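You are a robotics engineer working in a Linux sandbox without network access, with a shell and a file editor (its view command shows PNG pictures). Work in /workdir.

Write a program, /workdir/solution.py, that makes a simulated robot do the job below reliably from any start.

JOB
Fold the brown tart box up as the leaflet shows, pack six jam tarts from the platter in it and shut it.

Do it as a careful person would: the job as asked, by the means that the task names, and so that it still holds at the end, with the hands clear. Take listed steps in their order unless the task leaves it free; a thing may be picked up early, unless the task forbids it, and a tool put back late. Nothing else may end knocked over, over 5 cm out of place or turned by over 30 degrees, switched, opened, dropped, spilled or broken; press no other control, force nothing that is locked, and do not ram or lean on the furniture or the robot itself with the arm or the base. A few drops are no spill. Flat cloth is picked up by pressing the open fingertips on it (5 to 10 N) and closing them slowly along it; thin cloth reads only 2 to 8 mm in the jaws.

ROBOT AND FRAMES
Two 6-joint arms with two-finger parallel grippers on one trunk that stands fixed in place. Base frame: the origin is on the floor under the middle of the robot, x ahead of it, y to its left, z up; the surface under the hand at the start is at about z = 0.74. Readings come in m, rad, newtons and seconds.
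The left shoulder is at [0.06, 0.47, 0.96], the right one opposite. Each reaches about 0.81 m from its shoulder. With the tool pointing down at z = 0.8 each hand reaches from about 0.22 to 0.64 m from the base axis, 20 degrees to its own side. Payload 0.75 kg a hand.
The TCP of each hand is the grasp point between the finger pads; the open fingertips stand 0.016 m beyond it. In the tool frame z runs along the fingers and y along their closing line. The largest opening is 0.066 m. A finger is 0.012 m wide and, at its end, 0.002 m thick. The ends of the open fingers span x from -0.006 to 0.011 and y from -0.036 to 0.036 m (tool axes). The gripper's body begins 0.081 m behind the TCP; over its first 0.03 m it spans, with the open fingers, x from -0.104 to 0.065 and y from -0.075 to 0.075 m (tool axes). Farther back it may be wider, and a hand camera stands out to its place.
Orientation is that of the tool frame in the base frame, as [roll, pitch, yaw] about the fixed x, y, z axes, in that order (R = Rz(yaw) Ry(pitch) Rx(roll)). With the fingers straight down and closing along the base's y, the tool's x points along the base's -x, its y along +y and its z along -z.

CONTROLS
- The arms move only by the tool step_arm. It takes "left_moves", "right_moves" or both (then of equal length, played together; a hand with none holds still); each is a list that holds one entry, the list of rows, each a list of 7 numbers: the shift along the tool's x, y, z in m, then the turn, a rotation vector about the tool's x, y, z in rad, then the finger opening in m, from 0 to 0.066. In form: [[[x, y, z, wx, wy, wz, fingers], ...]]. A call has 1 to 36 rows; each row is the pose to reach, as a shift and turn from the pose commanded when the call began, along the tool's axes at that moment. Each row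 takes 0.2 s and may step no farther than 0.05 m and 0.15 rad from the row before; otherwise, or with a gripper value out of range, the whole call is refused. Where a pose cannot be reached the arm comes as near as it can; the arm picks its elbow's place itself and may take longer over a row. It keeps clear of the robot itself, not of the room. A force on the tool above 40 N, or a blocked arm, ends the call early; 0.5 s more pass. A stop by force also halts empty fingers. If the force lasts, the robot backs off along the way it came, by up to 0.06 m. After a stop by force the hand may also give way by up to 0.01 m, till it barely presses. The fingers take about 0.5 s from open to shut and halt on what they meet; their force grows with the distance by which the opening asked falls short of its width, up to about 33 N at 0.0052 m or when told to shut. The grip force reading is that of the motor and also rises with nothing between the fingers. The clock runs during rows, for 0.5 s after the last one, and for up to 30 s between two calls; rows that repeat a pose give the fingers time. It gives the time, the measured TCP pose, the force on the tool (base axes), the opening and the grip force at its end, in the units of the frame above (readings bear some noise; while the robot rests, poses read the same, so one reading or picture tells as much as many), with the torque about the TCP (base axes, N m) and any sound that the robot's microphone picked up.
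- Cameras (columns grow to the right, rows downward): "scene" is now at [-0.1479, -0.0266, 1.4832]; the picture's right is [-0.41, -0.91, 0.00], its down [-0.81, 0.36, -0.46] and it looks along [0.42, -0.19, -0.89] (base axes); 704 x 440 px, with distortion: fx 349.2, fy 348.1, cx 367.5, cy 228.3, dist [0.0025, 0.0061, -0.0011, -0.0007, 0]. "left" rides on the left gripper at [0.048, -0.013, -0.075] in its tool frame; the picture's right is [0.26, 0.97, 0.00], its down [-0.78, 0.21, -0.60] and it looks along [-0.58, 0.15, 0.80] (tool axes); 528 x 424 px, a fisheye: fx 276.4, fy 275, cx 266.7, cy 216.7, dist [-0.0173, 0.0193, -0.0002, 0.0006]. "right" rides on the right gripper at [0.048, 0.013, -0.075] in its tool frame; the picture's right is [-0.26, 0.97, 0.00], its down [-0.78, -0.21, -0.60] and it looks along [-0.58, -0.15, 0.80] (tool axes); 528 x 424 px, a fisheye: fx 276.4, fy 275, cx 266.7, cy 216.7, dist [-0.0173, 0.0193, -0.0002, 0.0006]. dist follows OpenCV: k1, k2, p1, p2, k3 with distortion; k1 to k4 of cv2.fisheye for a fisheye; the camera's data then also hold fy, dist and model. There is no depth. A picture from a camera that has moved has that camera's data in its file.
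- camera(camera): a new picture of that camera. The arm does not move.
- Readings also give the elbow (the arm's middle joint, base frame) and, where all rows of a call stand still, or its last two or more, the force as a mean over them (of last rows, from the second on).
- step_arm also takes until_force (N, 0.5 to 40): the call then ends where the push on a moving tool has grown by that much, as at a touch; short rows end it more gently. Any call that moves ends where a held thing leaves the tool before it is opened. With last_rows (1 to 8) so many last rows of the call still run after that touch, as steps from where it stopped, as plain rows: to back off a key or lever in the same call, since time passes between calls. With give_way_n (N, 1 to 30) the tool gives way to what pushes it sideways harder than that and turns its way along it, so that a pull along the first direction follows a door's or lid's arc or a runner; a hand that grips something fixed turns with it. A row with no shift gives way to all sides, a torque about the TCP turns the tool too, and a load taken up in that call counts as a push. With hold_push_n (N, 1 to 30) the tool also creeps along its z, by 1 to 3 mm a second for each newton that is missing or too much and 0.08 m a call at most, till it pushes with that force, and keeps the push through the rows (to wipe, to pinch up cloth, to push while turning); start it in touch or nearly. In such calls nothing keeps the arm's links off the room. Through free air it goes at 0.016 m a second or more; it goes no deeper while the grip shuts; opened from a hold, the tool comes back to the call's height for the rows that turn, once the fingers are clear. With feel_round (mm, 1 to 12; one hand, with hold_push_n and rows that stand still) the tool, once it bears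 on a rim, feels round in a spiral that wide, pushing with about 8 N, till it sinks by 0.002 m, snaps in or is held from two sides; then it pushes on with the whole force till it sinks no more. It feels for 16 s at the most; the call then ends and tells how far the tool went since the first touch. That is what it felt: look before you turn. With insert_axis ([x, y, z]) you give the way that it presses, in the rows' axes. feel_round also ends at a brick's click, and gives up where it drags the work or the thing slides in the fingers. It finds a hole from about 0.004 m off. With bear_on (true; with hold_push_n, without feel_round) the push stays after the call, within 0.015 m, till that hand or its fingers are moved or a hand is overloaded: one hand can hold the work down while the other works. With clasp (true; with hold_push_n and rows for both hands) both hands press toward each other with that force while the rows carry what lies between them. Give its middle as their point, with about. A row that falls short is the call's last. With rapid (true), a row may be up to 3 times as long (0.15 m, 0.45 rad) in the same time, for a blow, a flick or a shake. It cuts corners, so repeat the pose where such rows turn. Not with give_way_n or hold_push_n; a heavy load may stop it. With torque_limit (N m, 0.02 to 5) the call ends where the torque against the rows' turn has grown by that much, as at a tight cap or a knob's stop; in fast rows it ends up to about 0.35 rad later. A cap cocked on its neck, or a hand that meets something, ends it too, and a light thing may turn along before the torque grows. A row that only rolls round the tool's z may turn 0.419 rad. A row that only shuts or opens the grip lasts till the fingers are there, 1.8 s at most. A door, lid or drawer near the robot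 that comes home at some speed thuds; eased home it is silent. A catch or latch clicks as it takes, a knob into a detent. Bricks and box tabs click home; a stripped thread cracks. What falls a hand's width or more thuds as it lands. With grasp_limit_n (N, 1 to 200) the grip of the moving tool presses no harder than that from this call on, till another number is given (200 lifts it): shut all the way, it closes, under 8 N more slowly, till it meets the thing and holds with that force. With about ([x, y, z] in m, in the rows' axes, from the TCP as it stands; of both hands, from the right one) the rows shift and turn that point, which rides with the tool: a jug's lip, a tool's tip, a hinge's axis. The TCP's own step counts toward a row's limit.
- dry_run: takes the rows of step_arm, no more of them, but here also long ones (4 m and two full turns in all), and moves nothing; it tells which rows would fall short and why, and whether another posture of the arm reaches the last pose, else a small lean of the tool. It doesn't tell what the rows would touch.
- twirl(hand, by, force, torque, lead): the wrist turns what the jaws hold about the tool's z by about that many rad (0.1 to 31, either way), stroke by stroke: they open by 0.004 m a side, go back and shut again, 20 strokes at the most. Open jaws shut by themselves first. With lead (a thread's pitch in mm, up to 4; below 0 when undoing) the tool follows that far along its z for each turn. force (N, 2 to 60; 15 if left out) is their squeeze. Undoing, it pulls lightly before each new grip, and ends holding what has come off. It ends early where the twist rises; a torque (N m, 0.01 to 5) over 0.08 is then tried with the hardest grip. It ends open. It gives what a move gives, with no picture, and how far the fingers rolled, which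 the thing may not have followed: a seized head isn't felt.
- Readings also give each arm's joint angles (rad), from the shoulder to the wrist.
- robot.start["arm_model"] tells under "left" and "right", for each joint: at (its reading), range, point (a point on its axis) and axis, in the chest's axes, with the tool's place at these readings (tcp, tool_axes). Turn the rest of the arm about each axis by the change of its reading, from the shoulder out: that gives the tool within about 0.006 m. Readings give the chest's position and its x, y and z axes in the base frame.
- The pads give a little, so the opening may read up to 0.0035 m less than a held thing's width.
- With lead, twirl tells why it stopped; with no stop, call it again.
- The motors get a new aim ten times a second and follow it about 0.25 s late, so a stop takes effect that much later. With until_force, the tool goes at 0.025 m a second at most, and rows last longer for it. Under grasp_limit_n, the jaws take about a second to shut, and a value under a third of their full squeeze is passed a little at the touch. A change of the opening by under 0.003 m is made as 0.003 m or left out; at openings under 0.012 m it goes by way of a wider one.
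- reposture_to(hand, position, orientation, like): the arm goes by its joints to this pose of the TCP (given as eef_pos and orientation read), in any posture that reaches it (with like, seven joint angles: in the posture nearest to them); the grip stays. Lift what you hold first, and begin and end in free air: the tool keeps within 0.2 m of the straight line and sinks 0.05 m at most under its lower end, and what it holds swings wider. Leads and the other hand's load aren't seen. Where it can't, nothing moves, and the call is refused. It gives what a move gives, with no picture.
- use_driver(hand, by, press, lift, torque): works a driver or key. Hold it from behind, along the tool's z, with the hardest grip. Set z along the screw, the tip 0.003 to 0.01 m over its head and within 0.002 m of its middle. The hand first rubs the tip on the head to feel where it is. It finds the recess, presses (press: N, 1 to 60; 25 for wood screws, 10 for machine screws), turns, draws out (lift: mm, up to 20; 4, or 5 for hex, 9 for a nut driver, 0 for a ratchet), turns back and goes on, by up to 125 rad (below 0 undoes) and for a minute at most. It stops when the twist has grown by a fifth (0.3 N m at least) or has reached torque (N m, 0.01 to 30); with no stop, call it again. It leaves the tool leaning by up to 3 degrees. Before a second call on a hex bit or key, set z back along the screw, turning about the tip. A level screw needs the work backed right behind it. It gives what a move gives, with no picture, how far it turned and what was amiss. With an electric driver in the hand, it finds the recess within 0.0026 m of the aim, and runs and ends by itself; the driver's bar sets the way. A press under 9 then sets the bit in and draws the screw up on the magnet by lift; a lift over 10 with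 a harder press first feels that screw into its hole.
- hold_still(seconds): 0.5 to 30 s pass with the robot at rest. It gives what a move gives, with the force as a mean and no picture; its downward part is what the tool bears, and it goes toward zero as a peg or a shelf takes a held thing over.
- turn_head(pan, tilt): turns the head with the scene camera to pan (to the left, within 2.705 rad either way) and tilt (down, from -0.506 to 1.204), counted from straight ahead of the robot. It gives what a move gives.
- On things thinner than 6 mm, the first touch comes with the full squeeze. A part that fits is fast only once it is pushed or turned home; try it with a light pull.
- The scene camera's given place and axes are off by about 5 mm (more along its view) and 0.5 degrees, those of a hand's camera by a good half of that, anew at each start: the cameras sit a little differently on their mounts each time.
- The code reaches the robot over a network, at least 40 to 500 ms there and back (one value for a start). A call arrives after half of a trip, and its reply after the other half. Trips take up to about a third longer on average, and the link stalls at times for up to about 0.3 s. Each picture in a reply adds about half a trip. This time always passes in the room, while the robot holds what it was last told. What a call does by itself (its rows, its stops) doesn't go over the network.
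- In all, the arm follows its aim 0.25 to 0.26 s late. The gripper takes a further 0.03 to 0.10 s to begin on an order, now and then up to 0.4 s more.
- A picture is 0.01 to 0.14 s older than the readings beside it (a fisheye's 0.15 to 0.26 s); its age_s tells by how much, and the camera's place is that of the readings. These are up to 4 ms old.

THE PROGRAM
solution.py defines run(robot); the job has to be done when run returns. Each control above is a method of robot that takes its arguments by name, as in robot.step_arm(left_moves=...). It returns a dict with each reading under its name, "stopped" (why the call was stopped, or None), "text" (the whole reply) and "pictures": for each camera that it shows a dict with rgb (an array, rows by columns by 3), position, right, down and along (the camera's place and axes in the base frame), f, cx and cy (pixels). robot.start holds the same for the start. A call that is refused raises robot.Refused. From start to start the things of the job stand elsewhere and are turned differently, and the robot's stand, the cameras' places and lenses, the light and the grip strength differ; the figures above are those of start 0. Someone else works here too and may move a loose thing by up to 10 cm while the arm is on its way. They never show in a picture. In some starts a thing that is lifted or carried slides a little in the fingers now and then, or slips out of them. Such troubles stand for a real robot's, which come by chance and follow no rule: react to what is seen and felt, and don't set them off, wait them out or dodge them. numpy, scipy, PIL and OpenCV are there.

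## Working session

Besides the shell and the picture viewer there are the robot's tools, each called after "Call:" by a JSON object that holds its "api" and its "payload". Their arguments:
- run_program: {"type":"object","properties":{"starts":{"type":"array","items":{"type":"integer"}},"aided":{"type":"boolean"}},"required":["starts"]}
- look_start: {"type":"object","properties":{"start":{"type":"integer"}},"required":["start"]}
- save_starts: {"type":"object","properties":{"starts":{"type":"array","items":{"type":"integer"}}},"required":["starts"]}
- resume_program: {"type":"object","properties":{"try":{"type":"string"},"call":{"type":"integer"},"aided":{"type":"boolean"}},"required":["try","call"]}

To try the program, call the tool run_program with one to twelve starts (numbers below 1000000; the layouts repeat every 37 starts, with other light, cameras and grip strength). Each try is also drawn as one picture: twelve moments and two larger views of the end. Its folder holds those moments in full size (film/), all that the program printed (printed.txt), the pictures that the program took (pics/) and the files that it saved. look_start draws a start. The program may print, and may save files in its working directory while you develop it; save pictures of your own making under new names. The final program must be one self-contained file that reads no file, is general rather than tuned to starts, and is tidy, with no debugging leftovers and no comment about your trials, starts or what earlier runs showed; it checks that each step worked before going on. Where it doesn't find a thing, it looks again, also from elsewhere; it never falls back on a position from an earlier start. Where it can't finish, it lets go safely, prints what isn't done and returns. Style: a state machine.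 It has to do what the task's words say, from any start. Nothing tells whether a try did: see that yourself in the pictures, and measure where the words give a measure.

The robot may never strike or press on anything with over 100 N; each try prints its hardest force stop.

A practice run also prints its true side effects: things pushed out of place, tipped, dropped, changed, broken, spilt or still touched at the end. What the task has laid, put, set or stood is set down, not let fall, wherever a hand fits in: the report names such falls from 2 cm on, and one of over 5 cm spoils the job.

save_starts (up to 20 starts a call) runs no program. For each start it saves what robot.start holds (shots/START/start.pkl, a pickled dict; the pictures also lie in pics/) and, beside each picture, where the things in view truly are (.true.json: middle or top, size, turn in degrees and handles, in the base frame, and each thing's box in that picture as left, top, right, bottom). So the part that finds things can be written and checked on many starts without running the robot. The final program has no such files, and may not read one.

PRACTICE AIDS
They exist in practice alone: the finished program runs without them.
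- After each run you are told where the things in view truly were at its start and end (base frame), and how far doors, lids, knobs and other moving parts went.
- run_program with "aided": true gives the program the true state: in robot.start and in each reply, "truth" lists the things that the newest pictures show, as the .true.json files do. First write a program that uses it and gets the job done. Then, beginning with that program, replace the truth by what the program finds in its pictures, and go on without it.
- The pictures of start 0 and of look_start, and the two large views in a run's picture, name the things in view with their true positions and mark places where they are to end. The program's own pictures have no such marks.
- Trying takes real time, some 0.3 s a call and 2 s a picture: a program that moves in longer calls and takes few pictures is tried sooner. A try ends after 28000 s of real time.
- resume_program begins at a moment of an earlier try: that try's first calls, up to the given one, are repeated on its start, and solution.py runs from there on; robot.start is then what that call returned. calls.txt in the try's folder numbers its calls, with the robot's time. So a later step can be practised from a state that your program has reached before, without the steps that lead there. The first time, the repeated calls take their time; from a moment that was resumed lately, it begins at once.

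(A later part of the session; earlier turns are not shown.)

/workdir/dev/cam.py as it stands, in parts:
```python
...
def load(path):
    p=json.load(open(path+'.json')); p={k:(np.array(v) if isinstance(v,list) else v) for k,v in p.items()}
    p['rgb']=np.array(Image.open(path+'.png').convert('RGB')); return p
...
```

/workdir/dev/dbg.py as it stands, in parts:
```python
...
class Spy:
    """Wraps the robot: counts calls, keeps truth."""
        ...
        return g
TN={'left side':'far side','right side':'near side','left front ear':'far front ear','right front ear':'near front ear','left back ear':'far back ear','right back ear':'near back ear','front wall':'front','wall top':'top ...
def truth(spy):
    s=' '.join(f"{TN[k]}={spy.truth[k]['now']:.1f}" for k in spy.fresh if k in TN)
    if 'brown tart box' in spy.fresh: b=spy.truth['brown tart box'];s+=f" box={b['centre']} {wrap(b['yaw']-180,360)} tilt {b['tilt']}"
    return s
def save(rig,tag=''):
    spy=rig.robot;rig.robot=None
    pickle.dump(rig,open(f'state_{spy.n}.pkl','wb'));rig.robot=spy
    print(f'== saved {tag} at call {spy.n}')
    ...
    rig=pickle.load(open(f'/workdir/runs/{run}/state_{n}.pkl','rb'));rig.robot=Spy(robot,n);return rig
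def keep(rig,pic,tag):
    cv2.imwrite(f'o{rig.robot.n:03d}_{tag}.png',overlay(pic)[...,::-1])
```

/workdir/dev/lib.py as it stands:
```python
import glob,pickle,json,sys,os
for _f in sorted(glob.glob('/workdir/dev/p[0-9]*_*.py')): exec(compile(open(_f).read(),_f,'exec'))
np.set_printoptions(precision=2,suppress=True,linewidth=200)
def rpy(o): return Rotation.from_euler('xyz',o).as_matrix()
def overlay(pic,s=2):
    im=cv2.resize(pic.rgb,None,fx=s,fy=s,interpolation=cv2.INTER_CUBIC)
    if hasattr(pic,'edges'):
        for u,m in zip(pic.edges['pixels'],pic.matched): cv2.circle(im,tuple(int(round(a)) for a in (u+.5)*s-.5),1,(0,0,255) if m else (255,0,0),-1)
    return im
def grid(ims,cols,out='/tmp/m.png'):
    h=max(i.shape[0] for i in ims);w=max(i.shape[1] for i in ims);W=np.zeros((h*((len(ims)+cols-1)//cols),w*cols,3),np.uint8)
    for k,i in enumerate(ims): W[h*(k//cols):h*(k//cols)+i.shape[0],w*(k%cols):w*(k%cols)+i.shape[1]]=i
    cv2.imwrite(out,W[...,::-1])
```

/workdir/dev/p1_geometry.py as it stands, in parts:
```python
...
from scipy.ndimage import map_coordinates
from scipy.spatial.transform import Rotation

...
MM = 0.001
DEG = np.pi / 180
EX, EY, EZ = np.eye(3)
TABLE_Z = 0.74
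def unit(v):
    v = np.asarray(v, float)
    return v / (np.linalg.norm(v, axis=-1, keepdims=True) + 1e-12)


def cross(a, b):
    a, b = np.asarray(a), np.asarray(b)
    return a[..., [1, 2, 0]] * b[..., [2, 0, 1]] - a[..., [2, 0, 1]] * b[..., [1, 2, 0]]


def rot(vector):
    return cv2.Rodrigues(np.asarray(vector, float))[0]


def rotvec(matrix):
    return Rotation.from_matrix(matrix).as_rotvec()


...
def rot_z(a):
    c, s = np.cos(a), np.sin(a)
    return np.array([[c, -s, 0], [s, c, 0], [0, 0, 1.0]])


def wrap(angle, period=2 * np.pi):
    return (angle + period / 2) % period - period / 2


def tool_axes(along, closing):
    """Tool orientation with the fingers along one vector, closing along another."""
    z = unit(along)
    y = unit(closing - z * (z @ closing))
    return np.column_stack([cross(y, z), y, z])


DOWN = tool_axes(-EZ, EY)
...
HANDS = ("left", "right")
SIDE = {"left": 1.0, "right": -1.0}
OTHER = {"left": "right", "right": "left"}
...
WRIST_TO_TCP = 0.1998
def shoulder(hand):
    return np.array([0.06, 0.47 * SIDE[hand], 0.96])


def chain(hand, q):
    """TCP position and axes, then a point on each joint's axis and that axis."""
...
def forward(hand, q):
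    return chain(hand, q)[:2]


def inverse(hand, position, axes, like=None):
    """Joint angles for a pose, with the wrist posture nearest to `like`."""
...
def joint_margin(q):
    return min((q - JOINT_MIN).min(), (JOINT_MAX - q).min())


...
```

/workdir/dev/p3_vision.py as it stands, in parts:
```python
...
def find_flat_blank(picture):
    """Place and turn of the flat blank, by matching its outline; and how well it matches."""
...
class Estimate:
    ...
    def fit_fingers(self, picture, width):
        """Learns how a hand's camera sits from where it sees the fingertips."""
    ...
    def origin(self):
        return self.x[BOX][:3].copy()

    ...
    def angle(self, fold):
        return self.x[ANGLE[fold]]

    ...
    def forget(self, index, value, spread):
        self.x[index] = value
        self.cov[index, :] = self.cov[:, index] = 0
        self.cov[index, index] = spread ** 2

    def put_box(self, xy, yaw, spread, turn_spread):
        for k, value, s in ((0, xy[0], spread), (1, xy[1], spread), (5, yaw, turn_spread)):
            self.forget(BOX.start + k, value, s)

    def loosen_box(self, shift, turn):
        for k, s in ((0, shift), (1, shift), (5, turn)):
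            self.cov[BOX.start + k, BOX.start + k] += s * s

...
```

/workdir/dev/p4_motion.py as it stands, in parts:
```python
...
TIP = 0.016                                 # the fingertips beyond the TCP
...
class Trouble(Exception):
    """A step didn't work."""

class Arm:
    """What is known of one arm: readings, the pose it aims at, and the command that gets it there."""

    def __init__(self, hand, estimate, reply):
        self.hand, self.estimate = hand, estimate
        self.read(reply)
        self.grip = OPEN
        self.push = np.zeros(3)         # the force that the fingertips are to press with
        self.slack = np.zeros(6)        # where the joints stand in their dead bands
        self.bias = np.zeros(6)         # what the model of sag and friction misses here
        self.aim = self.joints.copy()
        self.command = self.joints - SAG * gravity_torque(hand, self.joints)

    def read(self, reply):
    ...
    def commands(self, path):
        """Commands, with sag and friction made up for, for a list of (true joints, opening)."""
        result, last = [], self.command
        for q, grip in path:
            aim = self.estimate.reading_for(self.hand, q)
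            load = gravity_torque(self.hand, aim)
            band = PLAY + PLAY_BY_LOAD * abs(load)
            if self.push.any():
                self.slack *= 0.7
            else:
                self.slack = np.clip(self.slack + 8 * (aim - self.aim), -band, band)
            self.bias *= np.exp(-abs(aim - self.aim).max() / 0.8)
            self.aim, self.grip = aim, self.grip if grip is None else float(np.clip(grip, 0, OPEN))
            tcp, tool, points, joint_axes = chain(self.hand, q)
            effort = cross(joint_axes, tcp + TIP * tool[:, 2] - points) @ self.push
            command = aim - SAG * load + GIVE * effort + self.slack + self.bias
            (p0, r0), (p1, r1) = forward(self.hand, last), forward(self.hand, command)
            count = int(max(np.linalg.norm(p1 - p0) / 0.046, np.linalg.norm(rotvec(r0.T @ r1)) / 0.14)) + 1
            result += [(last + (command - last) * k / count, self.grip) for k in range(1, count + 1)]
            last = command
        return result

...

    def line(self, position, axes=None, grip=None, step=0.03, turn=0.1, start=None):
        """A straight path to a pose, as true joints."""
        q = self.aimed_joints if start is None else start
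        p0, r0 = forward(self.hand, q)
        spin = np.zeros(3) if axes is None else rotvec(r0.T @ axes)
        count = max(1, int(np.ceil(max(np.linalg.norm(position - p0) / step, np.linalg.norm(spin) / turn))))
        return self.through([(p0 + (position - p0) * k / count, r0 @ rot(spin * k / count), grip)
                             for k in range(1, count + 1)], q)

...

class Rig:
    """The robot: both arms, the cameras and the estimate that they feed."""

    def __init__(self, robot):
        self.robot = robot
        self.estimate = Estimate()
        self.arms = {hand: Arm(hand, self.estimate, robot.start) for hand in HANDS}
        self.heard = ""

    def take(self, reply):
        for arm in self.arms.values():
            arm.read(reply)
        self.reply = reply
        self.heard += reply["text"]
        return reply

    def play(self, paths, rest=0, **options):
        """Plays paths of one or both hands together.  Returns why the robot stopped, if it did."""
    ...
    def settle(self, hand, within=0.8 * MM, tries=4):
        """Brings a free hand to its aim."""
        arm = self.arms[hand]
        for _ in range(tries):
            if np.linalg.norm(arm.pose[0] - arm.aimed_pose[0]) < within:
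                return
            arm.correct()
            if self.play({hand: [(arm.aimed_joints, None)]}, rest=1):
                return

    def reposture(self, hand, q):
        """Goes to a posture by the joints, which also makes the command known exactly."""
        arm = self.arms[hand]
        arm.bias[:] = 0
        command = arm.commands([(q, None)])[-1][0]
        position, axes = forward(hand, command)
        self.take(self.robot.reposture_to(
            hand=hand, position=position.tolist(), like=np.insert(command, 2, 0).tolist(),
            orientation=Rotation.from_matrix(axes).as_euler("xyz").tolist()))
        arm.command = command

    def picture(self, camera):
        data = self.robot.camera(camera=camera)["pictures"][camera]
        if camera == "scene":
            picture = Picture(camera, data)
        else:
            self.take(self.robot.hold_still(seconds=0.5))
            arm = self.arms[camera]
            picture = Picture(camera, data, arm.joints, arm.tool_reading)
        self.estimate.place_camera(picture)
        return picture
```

```bash
cd /workdir
python - <<'E'
s=open('dev/p4_motion.py').read()
s=s.replace("""        self.push = np.zeros(3)         # the force that the fingertips are to press with
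""","")
s=s.replace('''for a list of (true joints, opening)."""
        result, last = [], self.command
        for q, grip in path:''','''for a list of (true joints, opening, push)."""
        result, last = [], self.command
        for q, grip, push in path:''')
s=s.replace("if self.push.any():","if push:")
s=s.replace("effort = cross(joint_axes, tcp + TIP * tool[:, 2] - points) @ self.push","effort = -push * cross(joint_axes, tcp + TIP * tool[:, 2] - points)[:, 2]")
a=s.index("    def line(self");b=s.index("class Rig")
s=s[:a].rstrip()+"\n\n\n"+s[b:]
s=s.replace("[(arm.aimed_joints, None)]}","[(arm.aimed_joints, None, 0)]}").replace("arm.commands([(q, None)])","arm.commands([(q, None, 0)])")
s=s.replace("""            self.take(self.robot.hold_still(seconds=0.5))
""","")
s=s.replace('''class Arm:''','''def follow(hand, q, poses):
    """The joints for poses in a row, from a posture on; None where one is out of reach."""
    result = []
    for position, axes in poses:
        q = inverse(hand, position, axes, q)
        if joint_margin(q) < 0:
            return None
        result.append(q)
    return result


def line(start, end, step=0.03, turn=0.1):
    """Poses along a straight line between two poses, without the first."""
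    (p0, r0), (p1, r1) = start, end
    spin = rotvec(r0.T @ r1)
    count = max(1, int(np.ceil(max(np.linalg.norm(p1 - p0) / step, np.linalg.norm(spin) / turn) - 1e-6)))
    return [(p0 + (p1 - p0) * k / count, r0 @ rot(spin * k / count)) for k in range(1, count + 1)]


def swing(hand, start, end):
    """Joints along a straight line between two postures, without the first."""
    poses = [forward(hand, start + (end - start) * t) for t in np.linspace(0, 1, 13)]
    pace = max(max(np.linalg.norm(b[0] - a[0]) / 0.042, np.linalg.norm(rotvec(a[1].T @ b[1])) / 0.13)
               for a, b in zip(poses, poses[1:]))
    count = max(1, int(np.ceil(max(12 * pace, abs(end - start).max() / 0.2))))
    return [start + (end - start) * k / count for k in range(1, count + 1)]


class Arm:''')
open('dev/p4_motion.py','w').write(s)
E
cat > dev/p5_room.py <<'E'
# ---------------------------------------------------------------- keeping clear

def lattice(low, high, spacing=25):
    """Points (m) over the faces of a block that is given in mm."""
    ticks = [np.linspace(a, b, int(abs(b - a) / spacing) + 2) for a, b in zip(low, high)]
    points = np.array(list(itertools.product(*ticks)))
    return points[((points == low) | (points == high)).any(1)] * MM


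HAND_BODY = np.vstack([lattice((-21, -76, -99), (28, 76, -76)), lattice((-40, -28, -135), (10, 28, -99), 40),
                       lattice((-115, -22, -135), (-62, 22, -95)), lattice((42, -23, -92), (63, 23, -71), 50),
                       lattice((-25, -30, -215), (25, 30, -160), 60)])
FINGER = np.array([(x0 + (x1 - x0) * t, y0 + (y1 - y0) * t, 16.2 - 68.2 * t) for t in np.linspace(0, 1, 5)
                   for x0, x1 in ((-1, -29), (9.3, 26)) for y0, y1 in ((0, 4), (3, 26))]) * MM
TIP_CENTRE = np.array([4.15, 0, 16.2]) * MM
LINK_RADIUS = 0.035


def hand_points(position, axes, width):
    finger = FINGER + [0, width / 2, 0]
    return position + np.vstack([finger, finger * [1, -1, 1], HAND_BODY]) @ axes.T


def arm_points(hand, q, width):
    """Points over the hand and along the links, and how thick the arm is at each."""
    position, axes, joints, _ = chain(hand, q)
    links = np.vstack([np.linspace(joints[1], joints[2], 5)[2:], np.linspace(joints[2], joints[3], 8)])
    points = np.vstack([hand_points(position, axes, width), links])
    return points, LINK_RADIUS * (np.arange(len(points)) >= len(points) - len(links))


class Block:
    """An obstacle."""

    def __init__(self, centre, axes, half):
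        self.centre, self.axes, self.half = np.asarray(centre, float), axes, np.asarray(half, float)

    def distance(self, points):
        beyond = abs((points - self.centre) @ self.axes) - self.half
        return np.linalg.norm(np.maximum(beyond, 0), axis=-1) + np.minimum(beyond.max(-1), 0)


TABLE = Block((0, 0, TABLE_Z - 0.5), np.eye(3), (2, 2, 0.5))
SHOULDER_PLATE = Block((-0.115, 0, 0.832), np.eye(3), (0.3, 0.65, 0.013))


def box_blocks(poses):
    blocks = []
    for name, (r, t) in poses.items():
        low, high = PANELS[name].outline.min(0), PANELS[name].outline.max(0)
        blocks.append(Block(t + r @ [*(low + high) / 2, 0], r, [*(high - low) / 2, HALF_CARD]))
    return blocks


def clearance(hand, postures, width, blocks, other=None):
    """For each posture, how near the arm comes to the blocks and to the points of the other arm."""
    arms = [arm_points(hand, q, width) for q in postures]
    points, thick = np.array([a[0] for a in arms]), arms[0][1]
    gaps = np.min([block.distance(points) for block in blocks], axis=0)
    if other is not None:
        apart, nearest = cKDTree(other[0]).query(points)
        gaps = np.minimum(gaps, apart - other[1][nearest] - 0.012)
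    return (gaps - thick).min(1)


def wrist_postures(q):
    """A posture and the one with the wrist flipped that has the same pose."""
    return [q, np.r_[q[:3], wrap(q[3] + np.pi), -q[4], wrap(q[5] + np.pi)]]


def find_route(hand, start, goal, width, blocks, other):
    """A free way between two postures: direct, or drawn back or raised at the ends, or by way of a rest pose."""
    def lead_outs(q):
        position, axes = forward(hand, q)
        ways = [[]]
        for shift in (-0.05 * axes[:, 2], 0.07 * EZ, 0.07 * EZ - 0.05 * axes[:, 2], 0.16 * EZ,
                      0.14 * EZ - 0.08 * unit((position - shoulder(hand)) * [1, 1, 0])):
            way = follow(hand, q, line((position, axes), (position + shift, axes), 0.04))
            if way is not None and abs(np.diff([q] + way, axis=0)).max() < 0.5:
                ways.append(way)
        return ways

    ends = clearance(hand, [start, goal], width, blocks, other)
    high = [inverse(hand, np.array([x, SIDE[hand] * y, 1.06]), DOWN) for x, y in ((0.33, 0.4), (0.3, 0.2))]
    routes = []
    for out, back, via in itertools.product(lead_outs(start), lead_outs(goal), [None] + high):
        a, b = ([start] + out)[-1], ([goal] + back)[-1]
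        stops = [a, b] if via is None else [a, np.r_[via[:3], (a[3] + b[3]) / 2, via[4], (a[5] + b[5]) / 2], b]
        length = len(out) + len(back) + 9 * abs(np.diff(stops, axis=0)).max(1).sum()
        routes.append((length, out, stops, ([goal] + back)[-2::-1] if back else []))
    for _, out, stops, back in sorted(routes, key=lambda route: route[0]):
        route = out + [q for a, b in zip(stops, stops[1:]) for q in swing(hand, a, b)] + back
        steps = np.arange(len(route))
        needed = np.minimum(0.03, np.minimum(ends[0] + 0.004 * steps, ends[1] + 0.004 * steps[::-1]) - 0.002)
        if (clearance(hand, route, width, blocks, other) > needed).all():
            return route
    raise Trouble(f"the {hand} hand finds no free way")
E
sed -i 's/^from scipy.spatial.transform import Rotation/from scipy.spatial import cKDTree\nfrom scipy.spatial.transform import Rotation/' dev/p1_geometry.py
cat > dev/p6_work.py <<'E'
# ---------------------------------------------------------------- working on the box
# A hold is a place of the hand in the box's frame: in mm, with z counted from the table.

PIN = 32            # the push that pins the card to the table; friction in the joints takes about 12 N of it
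FIRM = 200          # the hardest grip


class Hold:
    def __init__(self, point, along, closing, width, finger=0, grip=None, push=0):
        """`point` is the end of the pad ahead (1) or behind (-1) along `closing`, or the middle (0)."""
        self.axes = tool_axes(along, closing)
        self.middle = (np.asarray(point, float) - finger * width / 2 * self.axes[:, 1]) * MM
        self.width = width * MM
        self.grip = self.width if grip is None else grip * MM
        self.push = push

    def pose(self, frame, turned):
        axes = frame[1] @ self.axes * [turned, turned, 1]
        return frame[0] + frame[1] @ self.middle - axes @ TIP_CENTRE, axes

    def moved(self, shift):
        hold = copy.copy(self)
        hold.middle = self.middle + np.asarray(shift) * MM
        return hold

    def drawn_back(self, distance):
        return self.moved(-distance * self.axes[:, 2])


class Seam:
    """The upright plane across a crease that lies on the table: u runs outward from the crease."""

    def __init__(self, x, y, out):
        self.origin, self.out = np.array([x, y, 0.0]), np.asarray(out, float)

    def point(self, u, z):
        return self.origin + u * self.out + z * EZ

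    def toward(self, angle):
        return np.cos(angle * DEG) * self.out + np.sin(angle * DEG) * EZ

    def hold(self, u, z, lean, width, finger=-1, **options):
        """The inner fingertip at (u, z), with the hand leaning inward."""
        return Hold(self.point(u, z), self.toward(lean - 90), self.toward(lean), width, finger, **options)

    def on_flap(self, angle, radius, width, **options):
        """The fingers along the faces of the flap, with their ends at a radius from the crease."""
        return Hold(self.point(0, 1.5) + radius * self.toward(angle), -self.toward(angle),
                    self.toward(angle - 90), width, **options)


def steps(start, end, size):
    """Even steps from one value to another, without the first."""
    return np.linspace(start, end, int(np.ceil(abs(end - start) / size - 1e-9)) + 1)[1:] if end != start else [end]


def table_frame(xy, yaw):
    return np.array([*xy[:2], TABLE_Z]), rot_z(yaw)


def best_posture(hand, holds, frame, blocks, other=None, near=None):
    """The way round and posture in which a hand gets through the holds best: (score, turned, joints)."""
    best = None
    for turned in (1, -1):
        poses = [hold.pose(frame, turned) for hold in holds]
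        if max(np.linalg.norm(p - WRIST_TO_TCP * r[:, 2] - shoulder(hand)) for p, r in poses) > 0.59:
            continue
        poses = poses[:1] + [pose for a, b in zip(poses, poses[1:]) for pose in line(a, b, 0.06, 0.25)]
        for q in wrist_postures(inverse(hand, *poses[0])):
            path = follow(hand, q, poses)
            if path is None or min(abs(q[4]) for q in path) < 0.2:
                continue
            slack = min(map(joint_margin, path))
            gap = clearance(hand, path, max(hold.width for hold in holds), blocks, other).min()
            if slack > 0.09 and gap > 0.012:
                score = min(slack, 0.3) + 10 * min(gap, 0.035) - 0.1 * abs(np.array(path)[:, 3]).max()
                score -= 0 if near is None else 0.04 * abs(q - near).max()
                if best is None or score > best[0]:
                    best = (score, turned, q)
    return best


class Work:
    """One hand at one job on the box."""

    def __init__(self, scene, hand, holds):
        self.scene, self.rig, self.hand = scene, scene.rig, hand
        self.arm = self.rig.arms[hand]
        self.frame = scene.frame
        best = best_posture(hand, holds, self.frame, scene.obstacles, scene.other_arm(hand), self.arm.aimed_joints)
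        if best is None:
            raise Trouble(f"the {hand} hand can't work where the box stands")
        _, self.turned, self.posture = best

    @property
    def width(self):
        return self.arm.width / MM

    def fingertip(self, finger=0):
        """Where the end of a pad truly is, in the box's frame."""
        position, axes = self.arm.pose
        tip = position + axes @ (TIP_CENTRE + finger * self.turned * self.arm.width / 2 * EY)
        return (tip - self.frame[0]) @ self.frame[1] / MM

    def approach(self, hold, look=True):
        """Travels to a hold in free air, and looks at the box from there."""
        goal = inverse(self.hand, *hold.pose(self.frame, self.turned), self.posture)
        self.scene.travel(self.hand, goal, hold.grip)
        if look:
            self.scene.check_box(self.hand)
            self.frame = self.scene.frame

    def path(self, holds, step=0.025):
        poses, extras, last = [], [], self.arm.aimed_pose
        for hold in holds:
            poses += line(last, hold.pose(self.frame, self.turned), step, 0.12)
            extras += [(hold.grip, hold.push)] * (len(poses) - len(extras))
            last = poses[-1]
        joints = follow(self.hand, self.arm.aimed_joints, poses)
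        if joints is None:
            raise Trouble(f"the {self.hand} hand can't reach its work")
        return [(q, *extra) for q, extra in zip(joints, extras)]

    def do(self, holds, squeeze=FIRM, rest=0, step=0.025):
        stopped = self.rig.play({self.hand: self.path(holds, step)}, rest, grasp_limit_n=squeeze)
        if stopped:
            raise Trouble(f"the {self.hand} hand was stopped ({stopped})")

    def arrive(self, hold):
        """Goes to a hold that touches nothing, exactly."""
        self.do([hold], rest=1)
        self.rig.settle(self.hand)


class Pinch:
    """Folds a flap that lies on the table: one fingertip pins the card inside the crease,
    the other pad takes the flap's edge, and the hand leans inward."""

    def __init__(self, scene, seam, length, inset):
        self.seam, self.length, self.inset = seam, length, inset
        self.work = Work(scene, "right", self.outline(seam, length, inset))

    @staticmethod
    def outline(seam, length, inset):
        width = min(66, length + inset + 5)
        return [seam.hold(-inset, 70, 0, width), seam.hold(-inset, 3.5, -3, width), seam.hold(-inset, 3.5, 25, width),
                seam.hold(-inset, 3.5, 50, width - 5), seam.hold(-inset, 50, 25, width)]

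    def pinned(self, lean, width, grip=None, push=PIN, z=3.5):
        return self.seam.hold(-self.inset, z, lean, width, grip=grip, push=push)

    def span(self, angle):
        """The opening that takes the flap's edge, with the hand upright."""
        return self.inset + self.length * np.cos(angle * DEG) + 1.5 * np.sin(angle * DEG)

    def set_down(self, angle):
        self.width = min(66, self.span(angle) + 5)
        self.lean = -2.5 / self.width / DEG
        self.work.approach(self.pinned(0, self.width, push=0, z=70))
        self.work.arrive(self.pinned(self.lean, self.width, push=0, z=7))
        self.work.do([self.pinned(self.lean, self.width, push=0, z=4), self.pinned(self.lean, self.width)], rest=1)

    def close(self, angle, squeeze):
        """Closes on the flap's edge.  Returns the opening."""
        self.work.do([self.pinned(self.lean, self.span(angle), 0)] * 7, squeeze)
        self.width = self.work.width
        return self.width

    def lean_to(self, lean, squeeze, size=4):
        self.work.do([self.pinned(a, self.width - 1.5 * max(a, 0) / 45, 0) for a in steps(self.lean, lean, size)],
                     squeeze, rest=1)
        self.lean, self.width = lean, self.work.width
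        return self.width

    def ease_back(self, unload, squeeze, width, lean):
        """Leans back until the flap is at rest, then opens and leans on."""
        holds = [self.pinned(a, self.width, 0) for a in steps(self.lean, self.lean - unload, 6.5)]
        holds += [self.pinned(self.lean - unload, w) for w in np.linspace(self.width, width, 4)[1:]]
        holds += [self.pinned(a, width) for a in steps(self.lean - unload, lean, 6.5)]
        self.work.do(holds, squeeze)
        self.lean, self.width = lean, width

    def lift_off(self, z=65):
        self.work.do([self.pinned(self.lean, self.width, push=PIN / 2), self.pinned(self.lean, self.width, push=0, z=6),
                      self.pinned(self.lean, self.width, push=0, z=z)], rest=1)
E
sed -i '1s/^import itertools/import copy\nimport itertools/' dev/p1_geometry.py
cat > dev/p7_scene.py <<'E'
# ---------------------------------------------------------------- what stands on the table

class Scene:
    """The box, the things around it, and the ways between them."""

    def __init__(self, rig):
        self.rig, self.estimate = rig, rig.estimate
        self.things = {}

    @property
    def frame(self):
        return table_frame(self.estimate.origin, self.estimate.yaw)

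    @property
    def obstacles(self):
        return [SHOULDER_PLATE, *self.things.values()]

    def other_arm(self, hand):
        arm = self.rig.arms[OTHER[hand]]
        return arm_points(arm.hand, arm.true_joints, arm.width)

    def travel(self, hand, goal, grip=None):
        arm = self.rig.arms[hand]
        blocks = self.obstacles + [TABLE] + box_blocks(self.estimate.poses())
        route = find_route(hand, arm.aimed_joints, goal, max(arm.width, grip or 0), blocks, self.other_arm(hand))
        stopped = self.rig.play({hand: [(q, grip, 0) for q in route]}, rest=2, grasp_limit_n=FIRM)
        if stopped:
            raise Trouble(f"the {hand} hand was stopped on its way ({stopped})")

    def check_box(self, hand):
        self.estimate.loosen_box(0.004, 0.012)
        picture = self.rig.picture(hand)
        self.estimate.fit(picture)
        return picture
E
cat > dev/ex.py <<'E'
from dbg import *
def cam_pose(hand,eye,target,up):
    s=-SIDE[hand];v=unit([-0.2,-0.15*s,0.9]);d=unit(target-eye)
    A=tool_axes(v,EY);B=tool_axes(d,up);R=B@A.T
    return eye-R@np.array([.048,.013*s,-.075]),R
HOME={h:inverse(h,np.array([.33,.45*SIDE[h],1.05]),DOWN) for h in HANDS}
def calibrate(sc,h,views):
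    rig=sc.rig;e=rig.estimate;a=rig.arms[h]
    for eye,tg,tw in views:
        P,R=cam_pose(h,e.origin+e.axes@eye,e.origin+e.axes@tg,rot_z(tw)@EY)
        sc.travel(h,inverse(h,P,R));p=rig.picture(h);nf=e.fit_fingers(p,a.width);sh=e.fit(p)
        print(nf,round(sh,2),len(p.matched),e.x[OFFSETS[h]]/DEG,e.x[MOUNT[h]][:3]/MM,e.origin/MM,round(e.yaw/DEG,2))
RV=(((0,-.1,.3),(0,-.08,0),0),((-.1,.08,.2),(0,.06,0),.6),((.08,-.0,.17),(0,.04,0),-.6),((-.05,-.25,.2),(0,-.2,0),1.3))
LV=(((0,.28,.24),(0,.08,0),0),((-.06,.22,.2),(0,.1,0),.7),((.03,.3,.2),(0,.12,0),-.5))
def begin(robot):
    rig=Rig(Spy(robot));sc=Scene(rig);e=rig.estimate
    for h in HANDS: rig.reposture(h,HOME[h])
    p=rig.picture('scene');s,xy,yaw=find_flat_blank(p);e.put_box(xy,yaw,.012,.04);print(s,e.fit(p))
    t=rig.robot.truth['platter'];sc.things['platter']=Block([*t['centre'][:2],.755],rot_z(t['yaw']*DEG),(.085,.135,.02))
    return sc
def guess(sc,fold,deg,sp=10): sc.estimate.forget(ANGLE[fold],deg*DEG,sp*DEG)
def angles(sc): return {k:round(float(sc.estimate.angle(k)/DEG),1) for k in FOLDS if abs(sc.estimate.angle(k))>.005}
def note(w,tag,pic=False):
    a=w.arm;r=w.rig.robot
    if pic: r.camera(camera=w.hand if pic is True else pic)
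    print(r.n,'%.0fs'%w.rig.reply['clock'],tag,'in',w.fingertip(-1).round(1),'w %.1f'%w.width,'sq',a.squeeze,'F',(w.frame[1].T@a.force).round(0),truth(r) if pic else '')
_cb=Scene.check_box
def _check(self,hand):
    p=_cb(self,hand);keep(self.rig,p,'loc');self.last=None
    print('   look',self.rig.robot.n,'%.2f'%(p.matched.mean() if hasattr(p,'matched') else -1),self.estimate.origin[:2]/MM,round(self.estimate.yaw/DEG,1),angles(self),'|',truth(self.rig.robot));return p
Scene.check_box=_check
E
python - <<'E'
s=open('/workdir/dev/dbg.py').read()
a=s.index('def save');b=s.index('def keep')
s=s[:a]+'''def save(sc,tag=''):
    rig=sc.rig;spy=rig.robot;rig.robot=None
    pickle.dump(sc,open(f'state_{spy.n}.pkl','wb'));rig.robot=spy
    print(f'== saved {tag} at call {spy.n}')
def restore(robot,run,n):
    sc=pickle.load(open(f'/workdir/runs/{run}/state_{n}.pkl','rb'));sc.rig.robot=Spy(robot,n);return sc
'''+s[b:]
s=s.replace("""for k in spy.fresh if k in TN)""","""for k in spy.fresh if k in TN and abs(spy.truth[k]['now'])>.25)""")
s=s.replace("""s+=f" box={b['centre']} {wrap""","""s+=f" box={b['centre'][:2]} {wrap""")
open('/workdir/dev/dbg.py','w').write(s)
E
cat > dev/ops.py <<'E'
from ex import *
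def lift_ear(sc,s):
    n='far' if s>0 else 'near'
    p=Pinch(sc,Seam(s*114,-EAR_Y,-EY),51.4,8);p.set_down(0);p.close(0,5);note(p.work,'grip')
    p.lean_to(38,5);note(p.work,'top',True);p.ease_back(20,5,66,18);p.lift_off();guess(sc,n+' back ear',18,4)
def raise_side(sc,s):
    n='far' if s>0 else 'near';seam=Seam(s*SIDE_X,-107,s*EX)
    p=Pinch(sc,seam,41.6,4);w=p.work;p.set_down(0);ang=0
    for k in range(4):
        wd=p.close(ang,12);note(w,'grip',k>0)
        if wd<15: break
        p.lean_to(45,12);note(w,'top',True)
        ang=min(50,ang+22);p.inset=2
        p.ease_back(26,12,p.span(max(0,ang-12))+5,-3)
    w.do([p.pinned(-3,x) for x in (12,22,32,36)]);p.width=36
    w.do([p.pinned(-3,36,push=PIN/2),p.pinned(0,36,push=0,z=6),seam.hold(3,12,0,30)],rest=1);note(w,'regrip',True)
    w.do([seam.hold(3-4.5*k/4,12,0,30-27*k/4,grip=0) for k in range(1,5)],rest=3);note(w,'clamp',True)
    w.do([seam.on_flap(a,10,3,grip=0) for a in steps(90,130,5)],rest=1);note(w,'130',True)
    for a in (135,139,142):
        w.do([seam.on_flap(a,10,3,grip=0)],rest=1);note(w,str(a),True)
    w.do([seam.on_flap(a,10,3,grip=0) for a in steps(142,85,6.5)]+[seam.on_flap(85,10,20)]*3+[seam.on_flap(85,70,20)],rest=1)
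    guess(sc,n+' side',82,5);sc.estimate.loosen_box(.008,.03);sc.check_box('right')
E
cat > solution.py <<'E'
import sys;sys.path.insert(0,'/workdir/dev')
from ops import *
def run(robot):
    sc=begin(robot);calibrate(sc,'right',RV);save(sc)
    for s in (1,-1):
        lift_ear(sc,s);save(sc);raise_side(sc,s);save(sc)
E
python -c "
import sys;sys.path.insert(0,'dev')
from ops import *
import time
fr=table_frame([.439,-.214],-7*DEG)
for s in (1,-1):
  for seam,L,a in ((Seam(s*114,-EAR_Y,-EY),51.4,8),(Seam(s*SIDE_X,-107,s*EX),41.6,4)):
    t=time.time();b=best_posture('right',Pinch.outline(seam,L,a),fr,[SHOULDER_PLATE]);print(b,time.time()-t)
    t=time.time();r=find_route('right',HOME['right'],b[2],.06,[SHOULDER_PLATE,TABLE],arm_points('left',HOME['left'],.06));print(len(r),time.time()-t)
"
```

```text
None 0.011358022689819336Traceback (most recent call last):
  File "<string>", line 9, in <module>
    t=time.time();r=find_route('right',HOME['right'],b[2],.06,[SHOULDER_PLATE,TABLE],arm_points('left',HOME['left'],.06));print(len(r),time.time()-t)
                                                     ~^^^
TypeError: 'NoneType' object is not subscriptable
```

```bash
cd /workdir; python -c "
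import sys;sys.path.insert(0,'dev')
from ops import *
fr=table_frame([.439,-.214],-7*DEG)
for s in (1,-1):
  for seam,L,a in ((Seam(s*114,-EAR_Y,-EY),51.4,8),(Seam(s*SIDE_X,-107,s*EX),41.6,4)):
    H=Pinch.outline(seam,L,a)
    for t in (1,-1):
      ps=[h.pose(fr,t) for h in H];print(s,L,t,[round(float(np.linalg.norm(p-.2*r[:,2]-shoulder('right'))),3) for p,r in ps])
      q=inverse('right',*ps[0])
      for p in ps: q=inverse('right',*p,q);print('    ',q,round(joint_margin(q),2),clearance('right',[q],.06,[SHOULDER_PLATE]).round(3))
"
```

```text
1 51.4 1 [0.493, 0.484, 0.53, 0.581, 0.532]
     [ 0.25  0.63  1.44 -0.    1.08 -2.77] 0.28 [0.18]
     [ 0.23  0.74  1.48  0.06  0.9  -2.83] 0.22 [0.17]
     [ 0.42  0.89  1.21 -0.39  1.3  -2.45] 0.33 [0.15]
     [ 0.54  1.18  0.78 -0.66  1.77 -2.41] 0.04 [0.11]
     [ 0.42  0.81  1.2  -0.38  1.39 -2.49] 0.41 [0.16]
1 51.4 -1 [0.501, 0.492, 0.537, 0.587, 0.539]
     [ 0.24  0.65  1.39 -0.    1.1   0.37] 0.57 [0.18]
     [0.22 0.76 1.44 0.06 0.92 0.31] 0.46 [0.17]
     [ 0.41  0.91  1.16 -0.39  1.32  0.67] 0.31 [0.15]
     [ 0.53  1.22  0.7  -0.67  1.79  0.7 ] -0.0 [0.1]
     [ 0.41  0.83  1.15 -0.38  1.41  0.64] 0.39 [0.16]
1 41.6 1 [0.504, 0.51, 0.415, 0.349, 0.416]
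     [ 0.27  0.66  1.37 -0.    1.11  1.96] 0.56 [0.18]
     [0.26 0.82 1.33 0.02 1.04 1.94] 0.4 [0.16]
     [ 0.35  0.59  1.83 -0.55  0.38  2.52] 0.53 [0.19]
     [ 0.46  0.6   2.11 -2.21  0.56  4.27] -1.22 [0.15]
     [ 0.35  0.48  1.82 -3.57 -0.48  5.53] -2.48 [0.2]
1 41.6 -1 [0.507, 0.514, 0.419, 0.353, 0.42]
     [ 0.28  0.67  1.35 -0.    1.12 -1.17] 0.55 [0.18]
     [ 0.27  0.83  1.31  0.02  1.05 -1.19] 0.39 [0.16]
     [ 0.37  0.6   1.81 -0.55  0.39 -0.6 ] 0.62 [0.19]
     [ 0.48  0.61  2.09 -2.17  0.56  1.1 ] 0.61 [0.16]
     [ 0.37  0.49  1.8  -0.43  0.49 -0.73] 0.73 [0.2]
-1 51.4 1 [0.296, 0.281, 0.354, 0.426, 0.357]
     [ 0.54  0.11  2.32 -0.    0.72 -2.48] 0.57 [0.08]
     [ 0.51  0.31  2.37  0.1   0.43 -2.6 ] 0.45 [0.01]
     [ 0.75  0.46  2.09 -0.34  0.96 -2.02] 0.76 [0.02]
     [ 0.88  0.72  1.78 -0.43  1.44 -1.9 ] 0.5 [0.02]
     [ 0.75  0.34  2.08 -0.31  1.09 -2.07] 0.88 [0.05]
-1 51.4 -1 [0.302, 0.288, 0.36, 0.431, 0.362]
     [ 0.53  0.12  2.29 -0.    0.73  0.65] 0.81 [0.08]
     [0.49 0.33 2.35 0.1  0.44 0.53] 0.75 [0.06]
     [ 0.74  0.47  2.07 -0.34  0.97  1.1 ] 0.75 [0.07]
     [ 0.87  0.73  1.76 -0.44  1.45  1.23] 0.49 [0.07]
     [ 0.74  0.35  2.06 -0.32  1.1   1.05] 0.87 [0.08]
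-1 41.6 1 [0.308, 0.293, 0.377, 0.453, 0.379]
     [ 0.59  0.14  2.27  0.    0.73 -0.86] 0.83 [0.07]
     [ 0.62  0.33  2.33 -0.08  0.44 -0.76] 0.77 [0.04]
     [ 0.43  0.51  1.99  0.26  1.03 -1.2 ] 0.71 [0.1]
     [ 0.33  0.79  1.65  0.34  1.53 -1.28] 0.43 [0.12]
     [ 0.43  0.39  1.99  0.25  1.15 -1.16] 0.83 [0.1]
-1 41.6 -1 [0.303, 0.287, 0.373, 0.45, 0.374]
     [0.57 0.12 2.29 0.   0.73 2.27] 0.78 [0.07]
     [ 0.6   0.32  2.35 -0.08  0.43  2.36] 0.69 [0.04]
     [0.41 0.51 2.01 0.25 1.02 1.93] 0.71 [0.1]
     [0.32 0.78 1.67 0.33 1.52 1.85] 0.44 [0.12]
     [0.41 0.38 2.01 0.24 1.14 1.96] 0.84 [0.1]
```

```bash
cd /workdir; python - <<'E'
s=open('dev/p6_work.py').read()
s=s.replace("if path is None or min(abs(q[4]) for q in path) < 0.2:","if path is None or (np.array(path)[:, 4] * np.sign(q[4])).min() < 0.22:")
s=s.replace("line(a, b, 0.06, 0.25)","line(a, b, 0.06, 0.18)")
s=s.replace("""    def __init__(self, scene, seam, length, inset):
        self.seam, self.length, self.inset = seam, length, inset
        self.work = Work(scene, "right", self.outline(seam, length, inset))

    @staticmethod
    def outline(seam, length, inset):""","""    def __init__(self, scene, seam, length, inset, most):
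        self.seam, self.length, self.inset = seam, length, inset
        self.work = Work(scene, "right", self.outline(seam, length, inset, most))

    @staticmethod
    def outline(seam, length, inset, most):""")
s=s.replace("""[seam.hold(-inset, 70, 0, width), seam.hold(-inset, 3.5, -3, width), seam.hold(-inset, 3.5, 25, width),
                seam.hold(-inset, 3.5, 50, width - 5), seam.hold(-inset, 50, 25, width)]""","""[seam.hold(-inset, z, lean, width) for z, lean in ((70, 0), (3.5, -3), (3.5, most / 2), (3.5, most))]""")
open('dev/p6_work.py','w').write(s)
s=open('dev/ops.py').read()
s=s.replace("51.4,8)","51.4,8,38)").replace("41.6,4)","41.6,4,52)")
open('dev/ops.py','w').write(s)
E
python -c "
import sys;sys.path.insert(0,'dev')
from ops import *
import time
fr=table_frame([.439,-.214],-7*DEG)
for s in (1,-1):
  for seam,L,a,m in ((Seam(s*114,-EAR_Y,-EY),51.4,8,38),(Seam(s*SIDE_X,-107,s*EX),41.6,4,52)):
    t=time.time();b=best_posture('right',Pinch.outline(seam,L,a,m),fr,[SHOULDER_PLATE]);print(b,time.time()-t)
    t=time.time();r=find_route('right',HOME['right'],b[2],.06,[SHOULDER_PLATE,TABLE],arm_points('left',HOME['left'],.06));print(len(r),time.time()-t)
"
```

```text
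(np.float64(0.501067785624735), 1, array([ 0.25,  0.63,  1.44, -0.  ,  1.08, -2.77])) 0.005235433578491211
24 0.011811017990112305
(np.float64(0.42864759592365753), -1, array([ 0.28,  0.67,  1.35, -0.  ,  1.12, -1.17])) 0.0036237239837646484
12 0.009311437606811523
(np.float64(0.6099751985228838), -1, array([ 0.53,  0.12,  2.29, -0.  ,  0.73,  0.65])) 0.00548553466796875
7 0.008552074432373047
(np.float64(0.6161536183677656), -1, array([0.57, 0.12, 2.29, 0.  , 0.73, 2.27])) 0.004374027252197266
14 0.009329080581665039
```

Call:
{"api": "run_program", "payload": {"starts": [3], "aided": true}}

```text
start 3: the program ran to its end; ended at 185 s after 109 calls; force stops 0; side effects: tart box right back ear is still touched; picture: runs/048_start3/film.png
truly, at the start (base frame, m): brown tart box middle [0.439, -0.214, 0.742], turned 173.0 degrees; jam tart middle [0.573, 0.11, 0.761], turned 18.0 degrees; brown tart box inside top [0.438, -0.215, 0.743], turned 173.0 degrees; jam tart middle [0.577, 0.196, 0.761], turned 42.0 degrees; jam tart middle [0.566, 0.018, 0.761], turned 32.0 degrees; jam tart middle [0.491, 0.204, 0.761], turned 78.0 degrees; jam tart middle [0.486, 0.11, 0.761], turned 1.0 degrees; jam tart middle [0.483, 0.027, 0.761], turned 43.0 degrees; brown tart box front wall middle [0.454, -0.091, 0.742], turned to -0.1 degrees (shut 90.0, open 0.0); brown tart box right front ear middle [0.338, -0.074, 0.742], turned to 0.0 degrees (shut 90.0, open 0.0); brown tart box wall top middle [0.458, -0.067, 0.742], turned to -0.0 degrees (shut 90.0, open 0.0); brown tart box right side middle [0.321, -0.198, 0.742], turned to 0.0 degrees (shut 90.0, open 0.0); brown tart box inner wall middle [0.461, -0.042, 0.742], turned to -0.0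 degrees (shut 90.0, open 0.0); brown tart box left front ear middle [0.572, -0.104, 0.742], turned to 0.0 degrees (shut 90.0, open 0.0); brown tart box left side middle [0.556, -0.229, 0.742], turned to 0.0 degrees (shut 90.0, open 0.0); platter middle [0.529, 0.111, 0.745], turned -3.0 degrees
truly, at the end (base frame, m): brown tart box middle [0.463, -0.216, 0.804], turned 175.0 degrees; jam tart middle [0.572, 0.118, 0.761], turned 17.0 degrees; brown tart box inside top [0.463, -0.217, 0.806], turned 175.0 degrees; jam tart middle [0.578, 0.204, 0.761], turned 40.0 degrees; jam tart middle [0.562, 0.027, 0.761], turned 30.0 degrees; jam tart middle [0.492, 0.214, 0.761], turned 76.0 degrees; jam tart middle [0.485, 0.121, 0.761], turned 0.0 degrees; jam tart middle [0.48, 0.038, 0.761], turned 42.0 degrees; brown tart box right back ear middle [0.332, -0.319, 0.825], turned to 9.7 degrees (shut 90.0, open 0.0); brown tart box right side middle [0.348, -0.203, 0.79], turned to 20.2 degrees (shut 90.0, open 0.0); brown tart box back wall middle [0.447, -0.334, 0.834], turned to -2.8 degrees (shut 90.0, open 0.0); brown tart box right lid wing middle [0.325, -0.442, 0.837], turned to 0.7 degrees (shut 90.0, open 0.0); brown tart box lid middle [0.432, -0.449, 0.856], turned to -1.1 degrees (shut 90.0, open 0.0); brown tart box left back ear middle [0.54, -0.337, 0.873], turned to 6.7 degrees (shut 90.0, open 0.0); brown tart box right front ear middle [0.365, -0.083, 0.759], turned to 0.2 degrees (shut 90.0, open 0.0); brown tart box left side middle [0.559, -0.219, 0.842], turned to 77.7 degrees (shut 90.0, open 0.0)
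truly, parts that move: brown tart box front wall turns from 90 (shut) to 0 (open) degrees: -0.1 at the start, -0.1 to 0.4 on the way, 0.2 at the end; brown tart box right front ear turns from 90 (shut) to 0 (open) degrees: 0 at the start, 0 to 0.3 on the way, 0.2 at the end; brown tart box wall top turns from 90 (shut) to 0 (open) degrees: -0 at the start, -0 to -0 on the way, -0 at the end; brown tart box right side turns from 90 (shut) to 0 (open) degrees: 0 at the start, 0 to 65.9 on the way, 20.2 at the end; brown tart box inner wall turns from 90 (shut) to 0 (open) degrees: -0 at the start, -0 to -0 on the way, -0 at the end; brown tart box left front ear turns from 90 (shut) to 0 (open) degrees: 0 at the start, -4 to 0 on the way, -1.1 at the end; brown tart box left side turns from 90 (shut) to 0 (open) degrees: 0 at the start, 0 to 137.4 on the way, 77.7 at the end; brown tart box back wall turns from 90 (shut) to 0 (open) degrees: 0 at the start, -2.8 to 0.2 on the way, -2.8 at the end
ar=6.6 near front ear=0.3 far side=78.1 box=[0.435, -0.207] -5.0 tilt 2
83 145s top in [-102.3 -104.7    2.8] w 36.0 sq 9.6 F [-11.  -2.  23.] near back ear=25.7 near side=50.6 far back ear=6.6 far side=78.0 near front ear=0.3 box=[0.444, -0.206] -5.0 tilt 0
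86 151s grip in [-103.8 -103.9    1.5] w 36.0 sq 9.7 F [-8.  4. 19.] near back ear=26.2 near side=9.4 back=-0.5 far back ear=6.6 near front ear=0.3 far side=78.0 box=[0.444, -0.209] -7.0 tilt 2
88 154s top in [-100.3 -103.7    3.3] w 35.7 sq 9.5 F [-10.  -3.  24.] near back ear=25.4 back=-1.0 near side=53.5 lid=0.9 far back ear=6.6 far side=78.0 near front ear=0.3 box=[0.446, -0.206] -5.0 tilt 0
91 160s grip in [-100.5 -103.8    1.8] w 36.0 sq 9.5 F [-6.  2. 18.] near back ear=27.0 near side=9.8 back=-0.7 near wing=0.4 lid=0.3 far back ear=6.7 near front ear=0.3 far side=77.9 box=[0.449, -0.211] -8.0 tilt 2
93 163s top in [ -99.7 -104.6    3.5] w 35.7 sq 10.1 F [-9. -3. 24.] near back ear=26.4 back=-1.1 near side=52.7 near wing=0.4 lid=0.9 far back ear=6.7 far side=77.9 near front ear=0.3 box=[0.449, -0.209] -7.0 tilt 0
97 171s regrip in [ -99.2 -107.8   11.6] w 35.0 sq 31.8 F [ 2.  1. -2.] near back ear=26.7 near side=15.5 back=-2.5 near wing=0.7 lid=-1.2 far back ear=6.7 far side=77.7 box=[0.455, -0.224] -11.0 tilt 2
99 173s clamp in [ -79.9 -107.1   11.6] w 35.0 sq 31.4 F [-2. -1.  0.] near back ear=26.8 near side=15.6 back=-2.4 near wing=0.7 lid=-1.2 far back ear=6.7 far side=77.7 box=[0.474, -0.225] -11.0 tilt 2
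101 176s 130 in [ -74.5 -106.     5.3] w 35.0 sq 31.8 F [-3. -3. 15.] near back ear=33.7 near side=54.6 near wing=0.7 far back ear=6.7 far side=77.7 box=[0.481, -0.229] -14.0 tilt 0
103 178s 135 in [ -74.7 -106.3    5.2] w 35.0 sq 32.0 F [-4. -4. 16.] near back ear=32.7 near side=58.9 near wing=0.7 far back ear=6.7 far side=77.7 box=[0.481, -0.229] -14.0 tilt 0
105 179s 139 in [ -74.4 -106.5    5.1] w 35.2 sq 32.1 F [-3. -3. 18.] near back ear=32.2 near side=62.9 near wing=0.7 far back ear=6.7 far side=77.7 box=[0.481, -0.229] -14.0 tilt 0
107 180s 142 in [ -74.3 -106.4    4.9] w 35.2 sq 32.5 F [-3. -3. 19.] near back ear=32.1 near side=65.9 near wing=0.7 far back ear=6.7 far side=77.7 box=[0.482, -0.229] -14.0 tilt 0
   look 109 0.02 [ 444.39 -202.26] -3.8 {'far side': 78.7, 'far back ear': 4.3, 'near side': 82.0, 'near back ear': 21.3} | near back ear=9.8 near side=20.2 back=-2.8 near wing=0.7 lid=-1.1 far back ear=6.7 far side=77.7 box=[0.463, -0.216] -5.0 tilt 18
== saved  at call 109
```

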